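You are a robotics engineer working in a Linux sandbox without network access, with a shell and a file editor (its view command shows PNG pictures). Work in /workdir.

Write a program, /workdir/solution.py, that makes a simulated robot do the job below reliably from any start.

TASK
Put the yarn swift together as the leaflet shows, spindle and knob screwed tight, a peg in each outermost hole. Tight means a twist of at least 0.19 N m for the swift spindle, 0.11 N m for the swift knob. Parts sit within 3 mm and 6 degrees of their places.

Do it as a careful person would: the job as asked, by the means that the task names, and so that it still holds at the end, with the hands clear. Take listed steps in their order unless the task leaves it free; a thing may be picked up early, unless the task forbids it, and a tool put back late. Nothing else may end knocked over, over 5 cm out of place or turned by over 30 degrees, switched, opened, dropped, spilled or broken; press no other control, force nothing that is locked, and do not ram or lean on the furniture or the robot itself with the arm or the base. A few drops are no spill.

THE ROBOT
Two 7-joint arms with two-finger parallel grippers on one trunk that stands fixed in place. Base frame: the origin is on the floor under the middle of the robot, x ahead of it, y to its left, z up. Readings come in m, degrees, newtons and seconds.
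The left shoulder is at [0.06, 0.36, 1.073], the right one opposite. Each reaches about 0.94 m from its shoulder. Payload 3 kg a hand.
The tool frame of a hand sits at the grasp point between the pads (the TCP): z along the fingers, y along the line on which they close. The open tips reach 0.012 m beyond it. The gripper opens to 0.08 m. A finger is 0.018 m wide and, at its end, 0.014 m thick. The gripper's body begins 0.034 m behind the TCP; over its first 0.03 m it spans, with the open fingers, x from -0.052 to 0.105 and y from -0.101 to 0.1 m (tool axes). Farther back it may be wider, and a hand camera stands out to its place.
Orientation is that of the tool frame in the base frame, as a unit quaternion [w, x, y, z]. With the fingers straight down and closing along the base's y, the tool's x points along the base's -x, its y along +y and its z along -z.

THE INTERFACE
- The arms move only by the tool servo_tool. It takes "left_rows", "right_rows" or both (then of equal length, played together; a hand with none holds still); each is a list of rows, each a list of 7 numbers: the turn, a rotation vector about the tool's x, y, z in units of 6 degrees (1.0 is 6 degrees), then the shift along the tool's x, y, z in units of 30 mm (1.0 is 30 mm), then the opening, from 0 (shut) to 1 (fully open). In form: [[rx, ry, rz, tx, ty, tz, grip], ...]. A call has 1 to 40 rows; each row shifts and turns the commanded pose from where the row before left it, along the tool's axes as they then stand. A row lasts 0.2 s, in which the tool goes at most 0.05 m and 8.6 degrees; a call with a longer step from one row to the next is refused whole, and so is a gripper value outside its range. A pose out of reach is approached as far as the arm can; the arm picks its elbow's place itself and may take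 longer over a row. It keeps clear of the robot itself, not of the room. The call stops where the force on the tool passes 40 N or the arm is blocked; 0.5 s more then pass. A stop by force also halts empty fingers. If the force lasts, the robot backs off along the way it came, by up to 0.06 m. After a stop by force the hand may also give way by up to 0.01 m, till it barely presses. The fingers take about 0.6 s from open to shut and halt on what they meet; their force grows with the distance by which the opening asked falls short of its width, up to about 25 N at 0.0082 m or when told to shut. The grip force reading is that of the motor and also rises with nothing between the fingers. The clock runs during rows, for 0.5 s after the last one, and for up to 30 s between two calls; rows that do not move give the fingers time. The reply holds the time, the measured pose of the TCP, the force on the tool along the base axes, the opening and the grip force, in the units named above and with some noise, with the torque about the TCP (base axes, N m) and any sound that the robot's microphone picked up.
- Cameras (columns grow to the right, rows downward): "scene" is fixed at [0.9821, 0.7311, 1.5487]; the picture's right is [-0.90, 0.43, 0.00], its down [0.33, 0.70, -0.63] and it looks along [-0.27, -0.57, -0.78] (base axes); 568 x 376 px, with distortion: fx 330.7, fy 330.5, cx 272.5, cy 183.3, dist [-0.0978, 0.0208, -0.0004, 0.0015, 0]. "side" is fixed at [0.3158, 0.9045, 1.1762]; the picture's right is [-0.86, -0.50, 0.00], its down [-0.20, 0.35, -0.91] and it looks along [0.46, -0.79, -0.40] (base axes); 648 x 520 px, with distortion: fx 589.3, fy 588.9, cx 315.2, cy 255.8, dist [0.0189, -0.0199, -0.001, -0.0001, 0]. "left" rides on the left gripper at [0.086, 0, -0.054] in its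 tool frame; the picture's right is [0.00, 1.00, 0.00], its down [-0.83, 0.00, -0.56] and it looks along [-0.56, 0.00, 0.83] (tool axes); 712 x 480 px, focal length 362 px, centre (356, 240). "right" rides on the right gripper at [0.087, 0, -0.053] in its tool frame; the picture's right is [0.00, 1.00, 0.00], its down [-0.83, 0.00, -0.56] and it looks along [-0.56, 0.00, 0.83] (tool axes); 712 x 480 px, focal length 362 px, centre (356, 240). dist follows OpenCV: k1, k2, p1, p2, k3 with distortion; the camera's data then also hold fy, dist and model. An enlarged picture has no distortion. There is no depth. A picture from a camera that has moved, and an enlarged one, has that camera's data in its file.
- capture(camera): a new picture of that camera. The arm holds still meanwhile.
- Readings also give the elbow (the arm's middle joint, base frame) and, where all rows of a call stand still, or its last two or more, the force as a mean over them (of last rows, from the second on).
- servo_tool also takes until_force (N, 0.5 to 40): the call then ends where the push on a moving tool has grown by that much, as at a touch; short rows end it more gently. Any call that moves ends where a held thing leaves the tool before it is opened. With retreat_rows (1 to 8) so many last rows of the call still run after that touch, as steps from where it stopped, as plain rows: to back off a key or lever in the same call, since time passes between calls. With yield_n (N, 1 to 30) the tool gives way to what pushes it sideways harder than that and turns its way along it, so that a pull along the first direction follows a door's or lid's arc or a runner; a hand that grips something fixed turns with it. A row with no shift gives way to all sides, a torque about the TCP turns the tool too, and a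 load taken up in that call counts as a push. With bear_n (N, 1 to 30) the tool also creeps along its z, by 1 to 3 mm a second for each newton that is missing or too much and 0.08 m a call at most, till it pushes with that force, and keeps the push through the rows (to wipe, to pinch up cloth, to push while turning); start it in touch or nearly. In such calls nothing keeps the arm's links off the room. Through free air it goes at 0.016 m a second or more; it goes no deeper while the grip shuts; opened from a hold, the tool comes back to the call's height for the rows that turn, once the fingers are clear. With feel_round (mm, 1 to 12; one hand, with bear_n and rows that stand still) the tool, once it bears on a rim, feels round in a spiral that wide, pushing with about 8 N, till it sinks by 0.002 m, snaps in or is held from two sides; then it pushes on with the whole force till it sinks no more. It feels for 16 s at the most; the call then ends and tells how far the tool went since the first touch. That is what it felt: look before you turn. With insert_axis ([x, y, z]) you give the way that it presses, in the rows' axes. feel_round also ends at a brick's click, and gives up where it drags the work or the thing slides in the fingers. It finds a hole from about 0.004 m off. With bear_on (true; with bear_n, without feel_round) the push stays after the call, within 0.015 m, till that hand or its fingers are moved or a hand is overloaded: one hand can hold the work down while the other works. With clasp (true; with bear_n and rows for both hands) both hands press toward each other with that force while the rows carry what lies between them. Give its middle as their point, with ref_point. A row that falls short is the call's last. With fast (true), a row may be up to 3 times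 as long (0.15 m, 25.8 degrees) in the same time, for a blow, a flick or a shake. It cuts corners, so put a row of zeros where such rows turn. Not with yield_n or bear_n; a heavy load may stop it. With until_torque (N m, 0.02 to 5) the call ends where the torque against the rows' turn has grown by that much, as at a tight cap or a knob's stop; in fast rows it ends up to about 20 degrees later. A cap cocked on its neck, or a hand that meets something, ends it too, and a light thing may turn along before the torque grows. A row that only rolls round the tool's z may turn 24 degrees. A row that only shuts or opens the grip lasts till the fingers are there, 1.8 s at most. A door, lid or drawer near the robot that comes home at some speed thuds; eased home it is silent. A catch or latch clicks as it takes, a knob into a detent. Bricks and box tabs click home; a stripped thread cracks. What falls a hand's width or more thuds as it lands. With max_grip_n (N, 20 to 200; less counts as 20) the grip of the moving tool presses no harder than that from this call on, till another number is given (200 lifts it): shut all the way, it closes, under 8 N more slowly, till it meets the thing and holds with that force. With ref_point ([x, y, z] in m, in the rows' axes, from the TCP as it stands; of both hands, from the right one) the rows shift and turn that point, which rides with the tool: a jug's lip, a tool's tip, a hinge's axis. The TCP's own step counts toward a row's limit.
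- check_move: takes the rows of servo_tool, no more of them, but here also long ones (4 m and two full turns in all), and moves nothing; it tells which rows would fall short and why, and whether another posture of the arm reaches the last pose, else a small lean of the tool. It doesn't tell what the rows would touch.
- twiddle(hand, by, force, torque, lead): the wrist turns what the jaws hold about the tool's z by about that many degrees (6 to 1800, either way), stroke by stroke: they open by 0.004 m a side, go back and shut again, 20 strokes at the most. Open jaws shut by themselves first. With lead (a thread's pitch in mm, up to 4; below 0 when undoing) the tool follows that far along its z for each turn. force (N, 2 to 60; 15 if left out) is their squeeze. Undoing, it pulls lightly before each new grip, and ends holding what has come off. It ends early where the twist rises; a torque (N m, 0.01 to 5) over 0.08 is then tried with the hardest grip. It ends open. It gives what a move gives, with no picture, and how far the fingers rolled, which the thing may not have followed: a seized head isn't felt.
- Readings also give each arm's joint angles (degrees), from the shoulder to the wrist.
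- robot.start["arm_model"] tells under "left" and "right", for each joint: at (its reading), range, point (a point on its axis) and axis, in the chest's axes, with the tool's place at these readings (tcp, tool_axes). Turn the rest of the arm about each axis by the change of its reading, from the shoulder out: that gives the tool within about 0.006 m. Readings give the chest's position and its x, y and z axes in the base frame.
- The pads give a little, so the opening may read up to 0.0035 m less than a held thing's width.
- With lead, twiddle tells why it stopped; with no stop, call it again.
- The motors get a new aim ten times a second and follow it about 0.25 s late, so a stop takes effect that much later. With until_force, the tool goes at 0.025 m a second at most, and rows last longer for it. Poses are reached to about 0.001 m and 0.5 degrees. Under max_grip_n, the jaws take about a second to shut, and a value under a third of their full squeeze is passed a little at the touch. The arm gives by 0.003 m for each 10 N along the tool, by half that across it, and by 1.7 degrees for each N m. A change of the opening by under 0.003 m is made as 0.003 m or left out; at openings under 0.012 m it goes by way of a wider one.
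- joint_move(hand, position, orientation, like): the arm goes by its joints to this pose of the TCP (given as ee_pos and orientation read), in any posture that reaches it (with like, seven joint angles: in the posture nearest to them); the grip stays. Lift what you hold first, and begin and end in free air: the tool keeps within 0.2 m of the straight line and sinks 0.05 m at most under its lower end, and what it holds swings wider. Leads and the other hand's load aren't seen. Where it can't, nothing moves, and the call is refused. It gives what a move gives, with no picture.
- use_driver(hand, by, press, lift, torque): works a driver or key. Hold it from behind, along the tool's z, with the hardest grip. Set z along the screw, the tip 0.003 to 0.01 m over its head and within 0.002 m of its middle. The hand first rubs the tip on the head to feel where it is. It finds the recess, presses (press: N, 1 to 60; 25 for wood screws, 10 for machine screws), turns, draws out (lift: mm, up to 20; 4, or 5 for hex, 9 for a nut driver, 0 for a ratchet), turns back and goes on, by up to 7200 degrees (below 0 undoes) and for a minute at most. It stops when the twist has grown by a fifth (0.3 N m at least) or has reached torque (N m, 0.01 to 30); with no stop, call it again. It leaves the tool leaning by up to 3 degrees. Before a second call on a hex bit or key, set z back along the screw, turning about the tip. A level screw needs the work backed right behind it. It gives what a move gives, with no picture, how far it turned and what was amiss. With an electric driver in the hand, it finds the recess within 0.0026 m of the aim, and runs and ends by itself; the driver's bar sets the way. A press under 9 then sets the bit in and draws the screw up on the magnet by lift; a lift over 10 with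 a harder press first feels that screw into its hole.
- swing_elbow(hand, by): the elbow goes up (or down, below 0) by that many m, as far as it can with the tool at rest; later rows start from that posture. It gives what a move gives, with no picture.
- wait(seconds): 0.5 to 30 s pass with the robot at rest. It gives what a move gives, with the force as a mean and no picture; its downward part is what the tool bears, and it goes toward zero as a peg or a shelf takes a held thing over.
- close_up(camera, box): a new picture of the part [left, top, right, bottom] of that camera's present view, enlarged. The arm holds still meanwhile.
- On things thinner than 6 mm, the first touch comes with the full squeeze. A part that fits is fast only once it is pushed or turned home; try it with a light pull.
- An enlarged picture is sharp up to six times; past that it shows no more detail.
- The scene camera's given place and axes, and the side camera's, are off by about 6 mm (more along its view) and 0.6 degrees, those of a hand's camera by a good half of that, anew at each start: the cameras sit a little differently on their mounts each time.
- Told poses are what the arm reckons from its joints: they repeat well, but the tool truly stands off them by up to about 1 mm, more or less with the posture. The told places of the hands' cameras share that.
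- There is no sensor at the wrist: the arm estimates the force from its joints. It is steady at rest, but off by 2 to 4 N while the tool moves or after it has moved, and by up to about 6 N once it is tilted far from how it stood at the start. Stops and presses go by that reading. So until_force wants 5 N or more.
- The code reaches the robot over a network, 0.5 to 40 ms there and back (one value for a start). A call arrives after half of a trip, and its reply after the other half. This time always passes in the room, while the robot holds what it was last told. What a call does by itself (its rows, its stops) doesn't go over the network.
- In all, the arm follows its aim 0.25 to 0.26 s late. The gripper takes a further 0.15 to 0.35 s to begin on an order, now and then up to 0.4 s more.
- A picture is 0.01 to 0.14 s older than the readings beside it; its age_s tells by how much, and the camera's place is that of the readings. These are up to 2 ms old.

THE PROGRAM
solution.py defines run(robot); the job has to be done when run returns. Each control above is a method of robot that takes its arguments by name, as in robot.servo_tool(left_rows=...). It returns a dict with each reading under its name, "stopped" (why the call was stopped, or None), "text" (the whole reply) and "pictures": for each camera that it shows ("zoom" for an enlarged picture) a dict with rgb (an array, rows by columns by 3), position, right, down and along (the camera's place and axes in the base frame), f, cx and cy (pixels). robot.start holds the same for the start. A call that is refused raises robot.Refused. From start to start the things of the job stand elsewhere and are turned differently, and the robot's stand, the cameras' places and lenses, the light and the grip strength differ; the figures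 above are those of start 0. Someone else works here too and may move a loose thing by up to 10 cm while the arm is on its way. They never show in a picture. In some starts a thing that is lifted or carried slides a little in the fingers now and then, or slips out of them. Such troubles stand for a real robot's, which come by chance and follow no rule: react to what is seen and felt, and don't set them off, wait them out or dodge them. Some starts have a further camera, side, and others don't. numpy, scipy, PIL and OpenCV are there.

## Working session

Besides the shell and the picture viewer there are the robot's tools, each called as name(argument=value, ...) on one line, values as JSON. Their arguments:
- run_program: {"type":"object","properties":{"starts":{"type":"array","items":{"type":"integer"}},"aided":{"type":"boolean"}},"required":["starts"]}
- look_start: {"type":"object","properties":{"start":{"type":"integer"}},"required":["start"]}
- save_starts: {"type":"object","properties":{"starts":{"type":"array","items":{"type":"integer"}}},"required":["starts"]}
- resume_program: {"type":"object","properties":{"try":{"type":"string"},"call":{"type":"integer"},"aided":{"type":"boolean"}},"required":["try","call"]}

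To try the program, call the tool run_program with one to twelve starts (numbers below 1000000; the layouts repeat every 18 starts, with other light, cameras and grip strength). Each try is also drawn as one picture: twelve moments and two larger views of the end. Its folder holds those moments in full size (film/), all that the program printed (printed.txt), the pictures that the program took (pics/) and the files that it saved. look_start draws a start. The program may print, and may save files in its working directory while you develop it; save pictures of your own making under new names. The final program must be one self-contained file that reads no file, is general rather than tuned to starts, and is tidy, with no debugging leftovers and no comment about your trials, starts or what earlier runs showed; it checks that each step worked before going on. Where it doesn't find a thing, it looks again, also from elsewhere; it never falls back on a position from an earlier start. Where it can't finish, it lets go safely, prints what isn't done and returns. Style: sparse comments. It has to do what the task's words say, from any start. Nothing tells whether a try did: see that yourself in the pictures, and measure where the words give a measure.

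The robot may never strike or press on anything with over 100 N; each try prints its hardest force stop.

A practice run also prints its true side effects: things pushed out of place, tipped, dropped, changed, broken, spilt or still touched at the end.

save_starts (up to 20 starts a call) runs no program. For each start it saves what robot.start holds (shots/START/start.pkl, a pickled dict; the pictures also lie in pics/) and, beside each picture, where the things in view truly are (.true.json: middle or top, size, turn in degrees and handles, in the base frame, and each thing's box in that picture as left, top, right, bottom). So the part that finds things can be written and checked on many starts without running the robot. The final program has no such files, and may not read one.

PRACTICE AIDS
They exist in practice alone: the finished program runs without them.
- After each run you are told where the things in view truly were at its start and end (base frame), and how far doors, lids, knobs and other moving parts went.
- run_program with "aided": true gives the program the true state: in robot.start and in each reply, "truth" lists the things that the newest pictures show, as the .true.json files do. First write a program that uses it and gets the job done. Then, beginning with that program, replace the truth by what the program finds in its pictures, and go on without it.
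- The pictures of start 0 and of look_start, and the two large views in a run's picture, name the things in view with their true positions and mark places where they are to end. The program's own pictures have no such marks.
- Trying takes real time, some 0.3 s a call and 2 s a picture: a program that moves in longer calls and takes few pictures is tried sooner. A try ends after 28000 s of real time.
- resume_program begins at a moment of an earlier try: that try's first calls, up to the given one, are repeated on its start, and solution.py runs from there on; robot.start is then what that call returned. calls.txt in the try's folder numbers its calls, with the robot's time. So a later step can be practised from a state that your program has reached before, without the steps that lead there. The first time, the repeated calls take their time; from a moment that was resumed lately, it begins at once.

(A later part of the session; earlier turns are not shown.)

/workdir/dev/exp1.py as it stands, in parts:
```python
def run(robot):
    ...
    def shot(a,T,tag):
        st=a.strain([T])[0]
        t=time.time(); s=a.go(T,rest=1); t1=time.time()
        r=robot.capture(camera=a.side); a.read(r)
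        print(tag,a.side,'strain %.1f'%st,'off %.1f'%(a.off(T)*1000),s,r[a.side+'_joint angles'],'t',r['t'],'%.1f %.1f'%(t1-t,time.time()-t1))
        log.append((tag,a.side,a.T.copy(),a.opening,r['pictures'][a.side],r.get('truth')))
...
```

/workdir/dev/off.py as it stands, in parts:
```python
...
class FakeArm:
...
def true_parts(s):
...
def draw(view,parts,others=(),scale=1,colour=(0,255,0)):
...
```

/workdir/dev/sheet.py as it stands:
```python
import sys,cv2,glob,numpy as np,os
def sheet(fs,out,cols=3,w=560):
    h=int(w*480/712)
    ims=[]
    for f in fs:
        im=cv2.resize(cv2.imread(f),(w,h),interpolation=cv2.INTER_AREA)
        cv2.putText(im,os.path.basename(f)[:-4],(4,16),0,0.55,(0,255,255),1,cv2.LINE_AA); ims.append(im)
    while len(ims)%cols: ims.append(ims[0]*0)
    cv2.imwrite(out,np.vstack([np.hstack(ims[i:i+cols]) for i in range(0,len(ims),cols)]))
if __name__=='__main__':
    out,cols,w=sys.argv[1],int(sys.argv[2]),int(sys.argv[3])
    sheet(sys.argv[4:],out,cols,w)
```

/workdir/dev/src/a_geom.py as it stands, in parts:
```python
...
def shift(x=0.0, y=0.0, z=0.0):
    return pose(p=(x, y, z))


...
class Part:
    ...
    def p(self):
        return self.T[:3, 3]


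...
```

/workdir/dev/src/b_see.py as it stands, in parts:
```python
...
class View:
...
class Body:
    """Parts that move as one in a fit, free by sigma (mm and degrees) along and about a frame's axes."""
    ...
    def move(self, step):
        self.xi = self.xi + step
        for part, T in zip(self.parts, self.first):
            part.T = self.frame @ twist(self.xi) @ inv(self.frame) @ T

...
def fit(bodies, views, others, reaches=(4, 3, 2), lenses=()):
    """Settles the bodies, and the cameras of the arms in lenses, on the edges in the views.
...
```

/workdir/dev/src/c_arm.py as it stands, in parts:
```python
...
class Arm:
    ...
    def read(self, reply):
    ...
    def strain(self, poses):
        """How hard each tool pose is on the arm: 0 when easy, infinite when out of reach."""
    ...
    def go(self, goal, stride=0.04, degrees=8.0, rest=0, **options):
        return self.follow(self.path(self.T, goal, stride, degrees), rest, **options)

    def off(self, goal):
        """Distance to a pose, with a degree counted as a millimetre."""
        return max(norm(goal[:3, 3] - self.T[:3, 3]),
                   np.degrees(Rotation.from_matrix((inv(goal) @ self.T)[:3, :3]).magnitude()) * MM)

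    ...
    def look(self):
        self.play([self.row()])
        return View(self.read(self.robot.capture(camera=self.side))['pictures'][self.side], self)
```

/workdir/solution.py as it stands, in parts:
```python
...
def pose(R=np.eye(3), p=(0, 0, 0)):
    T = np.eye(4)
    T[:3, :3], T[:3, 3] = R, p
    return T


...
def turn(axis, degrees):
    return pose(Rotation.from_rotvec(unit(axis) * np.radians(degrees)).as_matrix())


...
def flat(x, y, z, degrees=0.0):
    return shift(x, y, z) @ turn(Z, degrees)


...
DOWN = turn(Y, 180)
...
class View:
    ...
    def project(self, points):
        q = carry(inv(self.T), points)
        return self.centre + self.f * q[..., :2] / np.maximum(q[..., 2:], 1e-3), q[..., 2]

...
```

run_program(starts=[2,5,9], aided=true)

```text
start 2: the program crashed; ended at 3 s after 3 calls; force stops 0; side effects: none; picture: runs/020_start2/film.png
truly, at the start (base frame, m): cross foot middle [0.755, -0.077, 0.74], turned 0.0 degrees; spacer ring middle [0.652, 0.151, 0.739], turned -95.0 degrees; lower arm middle [0.755, 0.418, 0.738], turned 0.0 degrees; upper arm middle [0.755, 0.493, 0.738], turned 0.0 degrees; yarn peg middle [0.695, -0.162, 0.774], turned -90.0 degrees; yarn peg middle [0.755, -0.162, 0.774], turned -90.0 degrees; yarn peg middle [0.815, -0.162, 0.774], turned -90.0 degrees; yarn peg middle [0.875, -0.162, 0.774], turned -90.0 degrees; swift spindle middle [0.711, -0.019, 0.74], turned -177.0 degrees; swift knob middle [0.591, -0.07, 0.74], turned -34.0 degrees; swift base middle [0.755, 0.168, 0.74], turned -90.0 degrees; swift board middle [0.755, 0.168, 0.73], turned -90.0 degrees
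truly, at the end (base frame, m): cross foot middle [0.755, -0.077, 0.74], turned 0.0 degrees; spacer ring middle [0.652, 0.151, 0.739], turned -95.0 degrees; lower arm middle [0.755, 0.418, 0.738], turned 0.0 degrees; upper arm middle [0.755, 0.493, 0.738], turned 0.0 degrees; yarn peg middle [0.695, -0.162, 0.774], turned -90.0 degrees; yarn peg middle [0.755, -0.162, 0.774], turned -90.0 degrees; yarn peg middle [0.815, -0.162, 0.774], turned -90.0 degrees; yarn peg middle [0.875, -0.162, 0.774], turned -90.0 degrees; swift spindle middle [0.711, -0.019, 0.74], turned -177.0 degrees; swift knob middle [0.591, -0.07, 0.74], turned -34.0 degrees; swift base middle [0.755, 0.168, 0.74], turned -90.0 degrees; swift board middle [0.755, 0.168, 0.73], turned -90.0 degrees
Traceback (most recent call last):
  File "solution.py", line 523, in run
    shot(L,flat(0.55,0.25,1.05)@DOWN,'cal')
    ~~~~^^^^^^^^^^^^^^^^^^^^^^^^^^^^^^^^^^^
  File "solution.py", line 514, in shot
    r=robot.capture(camera=a.side); a.read(r)
                                    ~~~~~~^^^
  File "solution.py", line 402, in read
    w, x, y, z = reply[self.side + '_orientation']
                 ~~~~~^^^^^^^^^^^^^^^^^^^^^^^^^^^^
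KeyError: 'left_orientation'

start 5: the program crashed; ended at 3 s after 3 calls; force stops 0; side effects: none; picture: runs/020_start5/film.png
truly, at the start (base frame, m): cross foot middle [0.755, -0.077, 0.74], turned 0.0 degrees; spacer ring middle [0.641, 0.153, 0.739], turned -96.0 degrees; lower arm middle [0.755, 0.418, 0.738], turned 0.0 degrees; upper arm middle [0.755, 0.493, 0.738], turned 0.0 degrees; yarn peg middle [0.695, -0.162, 0.774], turned -90.0 degrees; yarn peg middle [0.755, -0.162, 0.774], turned -90.0 degrees; yarn peg middle [0.815, -0.162, 0.774], turned -90.0 degrees; yarn peg middle [0.875, -0.162, 0.774], turned -90.0 degrees; swift spindle middle [0.586, -0.084, 0.74], turned 16.0 degrees; swift knob middle [0.579, -0.176, 0.74], turned 66.0 degrees; swift base middle [0.755, 0.168, 0.74], turned -90.0 degrees; swift board middle [0.755, 0.168, 0.73], turned -90.0 degrees
truly, at the end (base frame, m): cross foot middle [0.755, -0.077, 0.74], turned 0.0 degrees; spacer ring middle [0.641, 0.153, 0.739], turned -96.0 degrees; lower arm middle [0.755, 0.418, 0.738], turned 0.0 degrees; upper arm middle [0.755, 0.493, 0.738], turned 0.0 degrees; yarn peg middle [0.695, -0.162, 0.774], turned -90.0 degrees; yarn peg middle [0.755, -0.162, 0.774], turned -90.0 degrees; yarn peg middle [0.815, -0.162, 0.774], turned -90.0 degrees; yarn peg middle [0.875, -0.162, 0.774], turned -90.0 degrees; swift spindle middle [0.586, -0.084, 0.74], turned 16.0 degrees; swift knob middle [0.579, -0.176, 0.74], turned 66.0 degrees; swift base middle [0.755, 0.168, 0.74], turned -90.0 degrees; swift board middle [0.755, 0.168, 0.73], turned -90.0 degrees
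Traceback (most recent call last):
  File "solution.py", line 523, in run
    shot(L,flat(0.55,0.25,1.05)@DOWN,'cal')
    ~~~~^^^^^^^^^^^^^^^^^^^^^^^^^^^^^^^^^^^
  File "solution.py", line 514, in shot
    r=robot.capture(camera=a.side); a.read(r)
                                    ~~~~~~^^^
  File "solution.py", line 402, in read
    w, x, y, z = reply[self.side + '_orientation']
                 ~~~~~^^^^^^^^^^^^^^^^^^^^^^^^^^^^
KeyError: 'left_orientation'

start 9: the program crashed; ended at 4 s after 3 calls; force stops 0; side effects: none; picture: runs/020_start9/film.png
truly, at the start (base frame, m): cross foot middle [0.755, -0.077, 0.74], turned 0.0 degrees; spacer ring middle [0.563, 0.318, 0.739], turned 97.0 degrees; lower arm middle [0.714, 0.43, 0.738], turned -177.0 degrees; upper arm middle [0.755, 0.493, 0.738], turned 0.0 degrees; yarn peg middle [0.695, -0.162, 0.774], turned -90.0 degrees; yarn peg middle [0.755, -0.162, 0.774], turned -90.0 degrees; yarn peg middle [0.815, -0.162, 0.774], turned -90.0 degrees; yarn peg middle [0.875, -0.162, 0.774], turned -90.0 degrees; swift spindle middle [0.583, -0.146, 0.74], turned -177.0 degrees; swift knob middle [0.595, -0.087, 0.74], turned -2.0 degrees; swift base middle [0.755, 0.168, 0.74], turned -90.0 degrees; swift board middle [0.755, 0.168, 0.73], turned -90.0 degrees
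truly, at the end (base frame, m): cross foot middle [0.755, -0.077, 0.74], turned 0.0 degrees; spacer ring middle [0.563, 0.318, 0.739], turned 97.0 degrees; lower arm middle [0.714, 0.43, 0.738], turned -177.0 degrees; upper arm middle [0.755, 0.493, 0.738], turned 0.0 degrees; yarn peg middle [0.695, -0.162, 0.774], turned -90.0 degrees; yarn peg middle [0.755, -0.162, 0.774], turned -90.0 degrees; yarn peg middle [0.815, -0.162, 0.774], turned -90.0 degrees; yarn peg middle [0.875, -0.162, 0.774], turned -90.0 degrees; swift spindle middle [0.583, -0.146, 0.74], turned -177.0 degrees; swift knob middle [0.595, -0.087, 0.74], turned -2.0 degrees; swift base middle [0.755, 0.168, 0.74], turned -90.0 degrees; swift board middle [0.755, 0.168, 0.73], turned -90.0 degrees
Traceback (most recent call last):
  File "solution.py", line 523, in run
    shot(L,flat(0.55,0.25,1.05)@DOWN,'cal')
    ~~~~^^^^^^^^^^^^^^^^^^^^^^^^^^^^^^^^^^^
  File "solution.py", line 514, in shot
    r=robot.capture(camera=a.side); a.read(r)
                                    ~~~~~~^^^
  File "solution.py", line 402, in read
    w, x, y, z = reply[self.side + '_orientation']
                 ~~~~~^^^^^^^^^^^^^^^^^^^^^^^^^^^^
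KeyError: 'left_orientation'
```

```bash
cd /workdir; sed -i "s/return View(self.read(self.robot.capture(camera=self.side))\['pictures'\]\[self.side\], self)/return View(self.robot.capture(camera=self.side)['pictures'][self.side], self)/" dev/src/c_arm.py; sed -i "s/r=robot.capture(camera=a.side); a.read(r)/r=robot.capture(camera=a.side)/; s/,s,r\[a.side+'_joint angles'\],'t',r\['t'\],/,s,list(r),/" dev/exp1.py; cat dev/src/[a-y]_*.py dev/exp1.py > solution.py
```

```text
(no output)
```

run_program(starts=[2], aided=true)

```text
start 2: the program ran to its end; ended at 58 s after 38 calls; force stops 0; side effects: none; picture: runs/021_start2/film.png
truly, at the start (base frame, m): cross foot middle [0.755, -0.077, 0.74], turned 0.0 degrees; spacer ring middle [0.652, 0.151, 0.739], turned -95.0 degrees; lower arm middle [0.755, 0.418, 0.738], turned 0.0 degrees; upper arm middle [0.755, 0.493, 0.738], turned 0.0 degrees; yarn peg middle [0.695, -0.162, 0.774], turned -90.0 degrees; yarn peg middle [0.755, -0.162, 0.774], turned -90.0 degrees; yarn peg middle [0.815, -0.162, 0.774], turned -90.0 degrees; yarn peg middle [0.875, -0.162, 0.774], turned -90.0 degrees; swift spindle middle [0.711, -0.019, 0.74], turned -177.0 degrees; swift knob middle [0.591, -0.07, 0.74], turned -34.0 degrees; swift base middle [0.755, 0.168, 0.74], turned -90.0 degrees; swift board middle [0.755, 0.168, 0.73], turned -90.0 degrees
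truly, at the end (base frame, m): cross foot middle [0.755, -0.077, 0.74], turned 0.0 degrees; spacer ring middle [0.652, 0.151, 0.739], turned -95.0 degrees; lower arm middle [0.755, 0.418, 0.738], turned 0.0 degrees; upper arm middle [0.755, 0.493, 0.738], turned 0.0 degrees; yarn peg middle [0.695, -0.162, 0.774], turned -90.0 degrees; yarn peg middle [0.755, -0.162, 0.774], turned -90.0 degrees; yarn peg middle [0.815, -0.162, 0.774], turned -90.0 degrees; yarn peg middle [0.875, -0.162, 0.774], turned -90.0 degrees; swift spindle middle [0.711, -0.019, 0.74], turned -177.0 degrees; swift knob middle [0.591, -0.07, 0.74], turned -34.0 degrees; swift base middle [0.755, 0.168, 0.74], turned -90.0 degrees; swift board middle [0.755, 0.168, 0.73], turned -90.0 degrees
cal left strain 0.0 off 0.5 None ['stopped', 'text', 'taken', 'truth', 'pictures'] 1.5 1.2
cal left strain 0.0 off 1.2 None ['stopped', 'text', 'taken', 'truth', 'pictures'] 3.3 1.4
cal left strain 0.0 off 0.9 None ['stopped', 'text', 'taken', 'truth', 'pictures'] 3.5 1.1
cal left strain 0.0 off 1.2 None ['stopped', 'text', 'taken', 'truth', 'pictures'] 5.2 1.6
cal left strain 0.0 off 0.9 None ['stopped', 'text', 'taken', 'truth', 'pictures'] 4.9 1.0
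cal left strain 0.0 off 0.7 None ['stopped', 'text', 'taken', 'truth', 'pictures'] 4.1 1.4
lower left strain 0.0 off 0.9 None ['stopped', 'text', 'taken', 'truth', 'pictures'] 3.6 1.0
lower left strain 0.0 off 1.7 None ['stopped', 'text', 'taken', 'truth', 'pictures'] 1.6 1.0
upper left strain 0.0 off 1.1 None ['stopped', 'text', 'taken', 'truth', 'pictures'] 1.6 1.3
cal right strain 0.0 off 4.3 None ['stopped', 'text', 'taken', 'truth', 'pictures'] 2.5 1.2
cal right strain 0.0 off 1.5 None ['stopped', 'text', 'taken', 'truth', 'pictures'] 2.7 0.9
cal right strain 0.0 off 0.6 None ['stopped', 'text', 'taken', 'truth', 'pictures'] 2.7 1.3
cal right strain 0.0 off 0.2 None ['stopped', 'text', 'taken', 'truth', 'pictures'] 4.1 1.0
cal right strain 0.0 off 48.1 None ['stopped', 'text', 'taken', 'truth', 'pictures'] 9.7 1.3
peg right strain 0.0 off 0.5 None ['stopped', 'text', 'taken', 'truth', 'pictures'] 6.0 1.3
peg right strain 0.0 off 0.4 None ['stopped', 'text', 'taken', 'truth', 'pictures'] 2.2 1.1
small right strain 0.0 off 0.5 None ['stopped', 'text', 'taken', 'truth', 'pictures'] 2.1 0.9
```

```bash
cd /workdir; ls runs/021_start2; cat > dev/t2.py <<'E'
exec(open('/workdir/dev/off.py').read())
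import time
def calib(run,s,show=False):
    log=pickle.load(open(f'runs/{run}/log.pkl','rb'))
    out={}
    for side in('left','right'):
        parts=[p for p in true_parts(s) if p.kind in('base','foot','lower arm','upper arm','board','rack')]
        others=[p for p in true_parts(s) if p.kind in('peg','ring','knob')]
        a=FakeArm(side); V=[]
        for tag,sd,T,op,pic,tr in log:
            if sd==side:
                a.T=T; a.opening=op; V.append(View(pic,a)); V[-1].tag=tag
        C=[v for v in V if v.tag=='cal']
        t=time.time()
        B=[Body([p],[10,10,0,0,0,2]) for p in parts if p.kind not in('board','rack')]+[Body([p for p in parts if p.kind in('board','rack')],[10,10,0,0,0,2])]
        sc=fit(B,C,parts+others,(12,9,7,5,4,3,2,2),[a])
        print(side,'lens',a.lens[:3,3]*1000,Rotation.from_matrix(a.lens[:3,:3]).as_rotvec(degrees=True),'%.1fs'%(time.time()-t))
        for b,c in zip(B,sc): print('  ',b.parts[0].kind,b.xi[:2]*1000,'%.2f'%np.degrees(b.xi[5]),'%.2f'%c[0],c[1])
        for v in V:
            b=Body(parts,[5,5,5,1,1,1],shift(*v.tool[:3,3])); c=fit([b],[v],others,(4,3,2,2))
            print('   view',v.tag,v.tool[:3,3],b.xi[:3]*1000,np.degrees(b.xi[3:]),'%.2f'%c[0][0]); b.move(-b.xi)
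        out[side]=V,parts,others
    return out
if __name__=='__main__':
    out=calib(sys.argv[1],int(sys.argv[2]))
    ims=[draw(out[sd][0][i],out[sd][1]+out[sd][2],scale=1.4) for sd,i in(('left',6),('left',7),('right',5),('right',6))]
    cv2.imwrite('view/s.png',np.vstack([np.hstack(ims[:2]),np.hstack(ims[2:])]))
E
python3 dev/t2.py 021_start2 2
```

```text
calls.txt
film
film.png
log.pkl
pics
printed.txt
solution.py
left lens [-1.148  0.326 -5.333] [ 0.172 -0.119 -0.166] 1.5s
   foot [ 0.259 -1.198] -0.21 0.92 1156
   lower arm [0.623 0.148] 0.03 0.91 1601
   base [ 0.509 -0.477] -0.11 0.93 2416
   upper arm [0.513 0.398] 0.02 0.94 869
   board [0.657 0.761] -0.03 0.89 2148
   view cal [0.55 0.25 1.05] [-0.479  1.177 -0.493] [-0.118 -0.044 -0.081] 0.87
   view cal [0.699 0.178 0.934] [-0.482 -0.469  0.684] [ 0.01  -0.096 -0.06 ] 0.96
   view cal [0.636 0.2   0.866] [-0.69  -0.217  0.498] [-0.025  0.026 -0.069] 0.96
   view cal [0.721 0.283 0.935] [-0.093 -0.073  0.047] [ 0.022 -0.023  0.034] 0.92
   view cal [0.693 0.213 0.949] [-0.07  -0.376 -0.079] [ 0.049 -0.047 -0.014] 0.94
   view cal [0.721 0.196 0.852] [-0.111  0.412  0.043] [ 0.014 -0.029 -0.045] 0.92
   view lower [0.66  0.419 0.799] [-1.033 -0.402  0.461] [-0.091 -0.007 -0.186] 0.78
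   view lower [0.76  0.417 0.799] [-0.573 -0.214  0.598] [ 0.038 -0.107 -0.119] 0.81
   view upper [0.76  0.491 0.801] [-0.47  -0.121 -0.57 ] [-0.491 -0.091 -0.073] 0.83
right lens [ 0.229 -0.471 -2.032] [-0.107  0.07   0.312] 1.1s
   foot [ 1.318 -0.732] 0.01 0.88 1558
   lower arm [ 1.638 -2.071] 0.56 0.96 104
   base [ 0.993 -0.56 ] 0.09 0.88 1121
   upper arm [0. 0.] 0.00 0.00 0
   board [ 1.311 -0.889] -0.03 0.70 3474
   view cal [ 0.553 -0.119  1.047] [-0.32   1.111 -0.372] [-0.074 -0.061 -0.091] 0.81
   view cal [ 0.679 -0.048  0.937] [-0.313 -0.39   0.183] [ 0.06  -0.079  0.016] 0.73
   view cal [ 0.614 -0.099  0.885] [-0.211  0.691 -0.038] [-0.148 -0.1   -0.132] 0.80
   view cal [ 0.719 -0.133  0.935] [-0.981 -0.051 -0.509] [ 0.01  -0.187  0.004] 0.85
   view cal [ 0.707 -0.111  0.96 ] [-1.214 -0.078  0.263] [ 0.193 -0.209  0.107] 0.77
   view peg [ 0.679 -0.162  0.86 ] [0.777 0.25  2.742] [0.018 0.164 0.477] 0.56
   view peg [ 0.65  -0.162  0.87 ] [-0.906 -0.234  2.504] [0.035 0.075 0.467] 0.63
   view small [ 0.621 -0.05   0.84 ] [-1.079  0.803  0.8  ] [ 0.082 -0.46   0.107] 0.81
```

View /workdir/view/s.png

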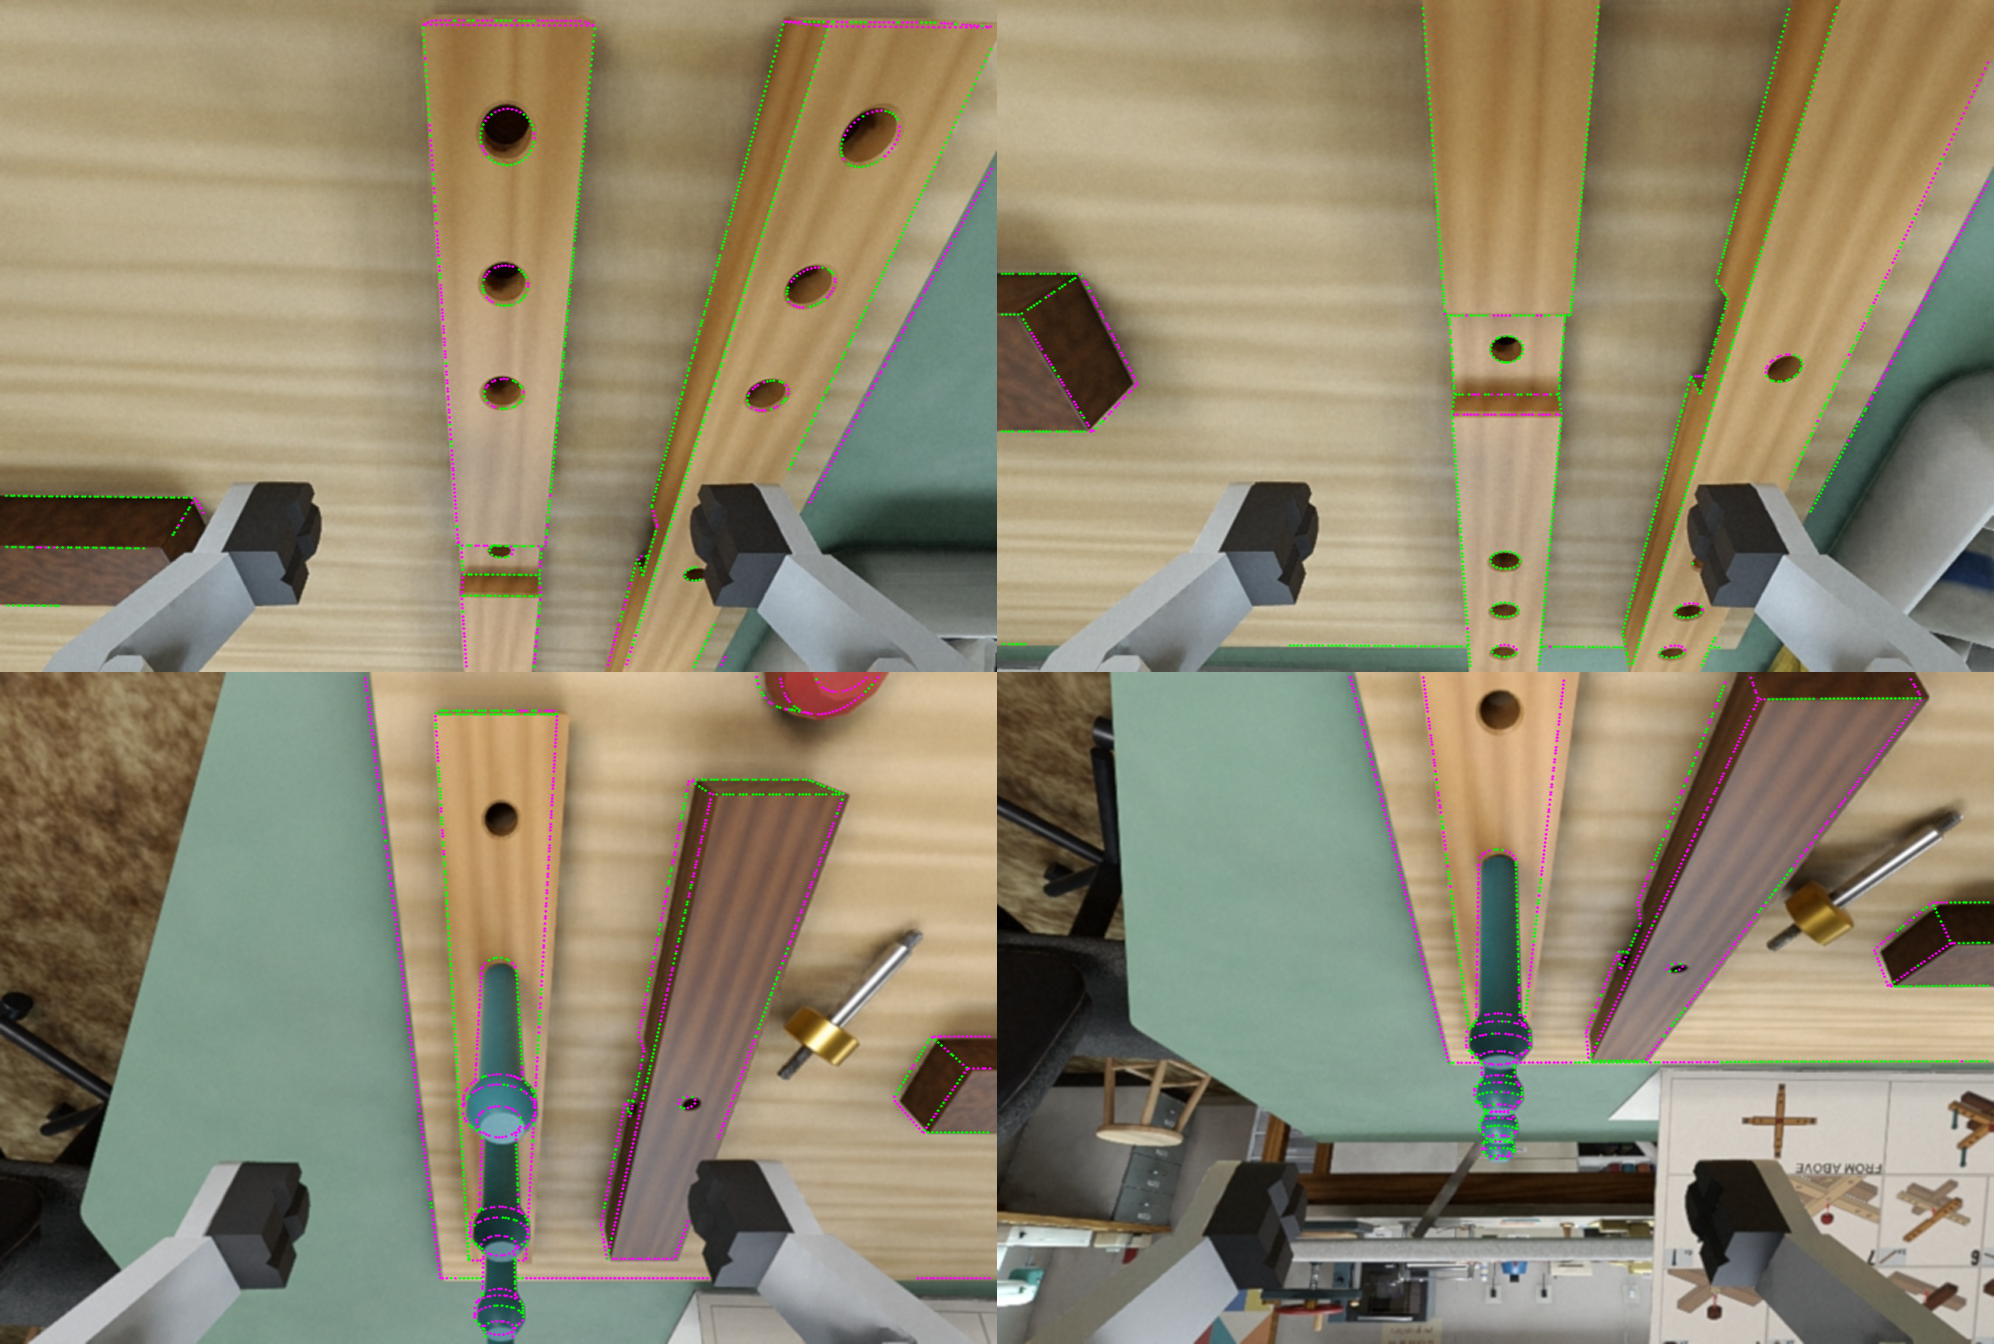

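```bash
cd /workdir; cat >> dev/src/c_arm.py <<'E'

    def magnify(self, view, points):
        """An enlarged picture of the part of the view that holds these points."""
        pixels = view.project(points)[0]
        lo, hi = np.clip(pixels.min(0) - 14, 0, view.size), np.clip(pixels.max(0) + 14, 0, view.size)
        half = view.size * np.clip(((hi - lo) / view.size).max(), 0.2, 1) / 2
        middle = np.clip((lo + hi) / 2, half, view.size - half)
        box = [int(v) for v in (*middle - half, *middle + half)]
        return View(self.robot.close_up(camera=self.side, box=box)['pictures']['zoom'], self)
E
cat > dev/logged.py <<'E'

import time as _time, pickle as _pickle
class Logged:
    def __init__(s, robot):
        s.r, s.start, s.Refused, s.n, s.t, s.truth = robot, robot.start, robot.Refused, 0, 0, robot.start.get('truth') or []
        s.f = open('trace.txt', 'w')
    def __getattr__(s, name):
        def call(**kw):
            r = getattr(s.r, name)(**kw); s.n += 1
            if r.get('truth'): s.truth = r['truth']
            o = f'{s.n} {name}'
            for side in ('left', 'right'):
                if side + '_rows' in kw or kw.get('hand') == side:
                    if side + '_ee_pos' in r:
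                        o += f" {side[0].upper()}{len(kw.get(side + '_rows', []))} p{np.round(np.array(r[side + '_ee_pos']) * 1000, 1).tolist()} F{r[side + '_wrist_force']} M{r[side + '_moment']} w{r[side + '_grip_width'] * 1000:.1f}/{r[side + '_finger_force']} q{[round(v) for v in r[side + '_joint angles']]} t{r['t']}"
                        s.t = r['t']
            o += ' ' + ' '.join(f'{k}={v}' for k, v in kw.items() if not k.endswith('_rows'))
            tail = [l for l in r['text'].split('\n') if not l.startswith(('t:', 'left_', 'right_', 'chest')) and 'stops so far' not in l and 'joints allow' not in l]
            if name not in ('capture', 'close_up'): o += ' | ' + ' | '.join(tail)
            s.f.write(o + '\n'); s.f.flush()
            return r
        return call
E
cat > dev/exp2.py <<'E'

def run(robot):
    import time,pickle
    robot=Logged(robot)
    L,R=Arm(robot,'left'),Arm(robot,'right')
    log=[]
    def keep(v,tag):
        log.append((tag,v.arm.side,v.tool,v.opening,v.pic))
    old=View.__init__
    def init(s,pic,arm): old(s,pic,arm); s.pic=pic
    View.__init__=init
    def shot(a,T,tag,*boxes):
        st=a.strain([T])[0]; a.go(T); v=a.look(); keep(v,tag)
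        print(tag,'strain %.1f off %.1f'%(st,a.off(T)*1000))
        for P,h in boxes: keep(a.magnify(v,np.array(P)+np.array(list(itertools.product((-1,1),repeat=3)))*h),tag+'z')
    def aim(a,P,dist,roll,tilt=0,az=0):
        Rm=turn(Z,az)@turn(Y,-tilt)@turn(Z,roll-az)@DOWN
        C=Rm@a.mount
        return shift(*(np.array(P)-dist*C[:3,2]-C[:3,3]))@Rm
    def clear(a): a.go(shift(*a.T[:2,3],1.0)@pose(a.T[:3,:3]))
    R.go(R.rest); L.go(L.rest)
    shot(R,aim(R,(0.72,-0.05,0.74),0.3,90,0,20),'a')
    shot(R,aim(R,(0.72,-0.05,0.74),0.32,170,30,20),'b')
    R.go(R.rest)
    sp=(0.635,-0.162,0.767)
    shot(R,aim(R,(0.66,-0.162,0.775),0.2,70,38,70),'spindle',(sp,(0.013,0.013,0.04)),((0.695,-0.162,0.80),(0.01,0.01,0.02)))
    clear(R)
    kn=(0.635,-0.002,0.74)
    shot(R,aim(R,kn,0.2,10,35,10),'knob',(kn,0.015))
    shot(R,flat(0.68,-0.002,0.85)@DOWN,'knobtop',(kn,0.015))
    clear(R); R.go(R.rest)
    rg=(0.685,0.124,0.739); bs=(0.755,0.168,0.74)
    shot(L,aim(L,rg,0.2,-10,35,-10),'ring',(rg,0.018),(bs,0.022))
    shot(L,flat(0.76,0.15,0.84)@DOWN,'ringtop',(rg,0.018),(bs,0.022))
    shot(L,flat(0.76,0.418,0.83)@DOWN,'lower',((0.755,0.418,0.745),0.018))
    shot(L,flat(0.65,0.418,0.83)@DOWN,'lowerend',((0.595,0.418,0.745),0.018))
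    clear(L)
    shot(L,flat(0.70,-0.07,0.87)@turn(Z,-30)@DOWN,'foot',((0.704,-0.086,0.745),0.022))
    clear(L)
    pickle.dump(log,open('log.pkl','wb'))
E
cat dev/src/[a-y]_*.py dev/logged.py dev/exp2.py > solution.py
```

```text
(no output)
```

run_program(starts=[16], aided=true)

```text
start 16: the program ran to its end; ended at 60 s after 49 calls; force stops 0; side effects: none; picture: runs/022_start16/film.png
truly, at the start (base frame, m): cross foot middle [0.704, -0.086, 0.74], turned -8.0 degrees; spacer ring middle [0.685, 0.124, 0.739], turned 82.0 degrees; lower arm middle [0.755, 0.418, 0.738], turned 0.0 degrees; upper arm middle [0.855, 0.481, 0.738], turned 5.0 degrees; yarn peg middle [0.695, -0.162, 0.774], turned -90.0 degrees; yarn peg middle [0.755, -0.162, 0.774], turned -90.0 degrees; yarn peg middle [0.815, -0.162, 0.774], turned -90.0 degrees; yarn peg middle [0.875, -0.162, 0.774], turned -90.0 degrees; swift spindle middle [0.635, -0.162, 0.767], turned -90.0 degrees; swift knob middle [0.635, -0.002, 0.74], turned -90.0 degrees; swift base middle [0.755, 0.168, 0.74], turned -90.0 degrees; swift board middle [0.755, 0.168, 0.73], turned -90.0 degrees
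truly, at the end (base frame, m): cross foot middle [0.704, -0.086, 0.74], turned -8.0 degrees; spacer ring middle [0.685, 0.124, 0.739], turned 82.0 degrees; lower arm middle [0.755, 0.418, 0.738], turned 0.0 degrees; upper arm middle [0.855, 0.481, 0.738], turned 5.0 degrees; yarn peg middle [0.695, -0.162, 0.774], turned -90.0 degrees; yarn peg middle [0.755, -0.162, 0.774], turned -90.0 degrees; yarn peg middle [0.815, -0.162, 0.774], turned -90.0 degrees; yarn peg middle [0.875, -0.162, 0.774], turned -90.0 degrees; swift spindle middle [0.635, -0.162, 0.767], turned -90.0 degrees; swift knob middle [0.635, -0.002, 0.74], turned -90.0 degrees; swift base middle [0.755, 0.168, 0.74], turned -90.0 degrees; swift board middle [0.755, 0.168, 0.73], turned -90.0 degrees
truly, parts that move: shipping carton back bottom flap turns from 90 (shut) to 0 (open) degrees: 0 at the start, 0 to 0 on the way, 0 at the end; shipping carton right bottom flap turns from 90 (shut) to 0 (open) degrees: -0 at the start, -0 to -0 on the way, -0 at the end
a strain 0.0 off 1.4
b strain 0.0 off 48.4
spindle strain 0.0 off 1.8
knob strain 0.5 off 1.5
knobtop strain 0.0 off 0.8
ring strain 1.9 off 2.0
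ringtop strain 0.0 off 0.9
lower strain 0.0 off 1.5
lowerend strain 0.0 off 0.5
foot strain 0.0 off 1.8
```

```bash
cd /workdir; head -12 runs/022_start16/trace.txt | cut -c1-330; python3 dev/sheet.py view/s.png 3 640 runs/022_start16/pics/*zoom.png
```

```text
1 servo_tool R8 p[469.7, -439.6, 1029.0] F[0.3, -0.3, 0.0] M[0.05, -0.09, 0.03] w80.0/0.0 q[-23, -20, 12, 146, 5, 54, -15] t2.2  | 
2 servo_tool L5 p[469.9, 440.5, 1028.8] F[0.2, -0.1, -1.4] M[0.18, 0.05, -0.13] w80.0/0.1 q[-4, -20, -7, 146, -3, 53, -9] t3.7  | 
3 servo_tool R12 p[719.9, -130.7, 936.4] F[-0.7, -0.2, 1.1] M[0.02, -0.2, 0.07] w80.0/0.1 q[-2, 37, 27, 89, -19, 58, -61] t6.8  | 
4 servo_tool R1 p[719.9, -131.4, 936.6] F[-0.9, -0.6, 0.9] M[0.02, -0.06, 0.22] w80.0/0.0 q[-3, 37, 27, 89, -18, 58, -61] t7.5  | 
5 capture camera=right
6 servo_tool R39 p[704.6, -109.9, 959.2] F[-1.8, -1.3, 4.2] M[-0.05, -0.23, 0.14] w80.0/0.1 q[85, 63, -78, 107, 84, 53, 119] t14.9  | right hand out of reach, approached as far as the arm can: row 33 (row 33: joint 7 at its end (1 is at the shoulder); short by 0.001 m and 5.0 degrees)
7 servo_tool R1 p[704.7, -110.0, 958.8] F[-1.3, -0.9, 4.3] M[-0.16, -0.23, 0.11] w80.0/0.0 q[85, 63, -78, 107, 84, 53, 119] t15.6  | 
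8 capture camera=right
9 servo_tool R21 p[470.2, -440.0, 1028.8] F[0.4, 1.6, 1.9] M[-0.06, 0.1, 0.08] w80.0/0.1 q[105, 39, -121, 144, 37, 64, -40] t20.4  | 
10 servo_tool R14 p[629.9, -247.4, 847.4] F[-2.5, -2.5, 2.2] M[-0.02, -0.38, 0.06] w80.0/0.0 q[125, -47, -122, 131, -5, 12, -76] t23.8  | 
11 servo_tool R1 p[629.5, -247.4, 847.3] F[-2.4, -1.6, 2.2] M[-0.08, -0.38, 0.04] w80.0/0.0 q[125, -46, -122, 131, -5, 12, -75] t24.5  | 
12 capture camera=right
```

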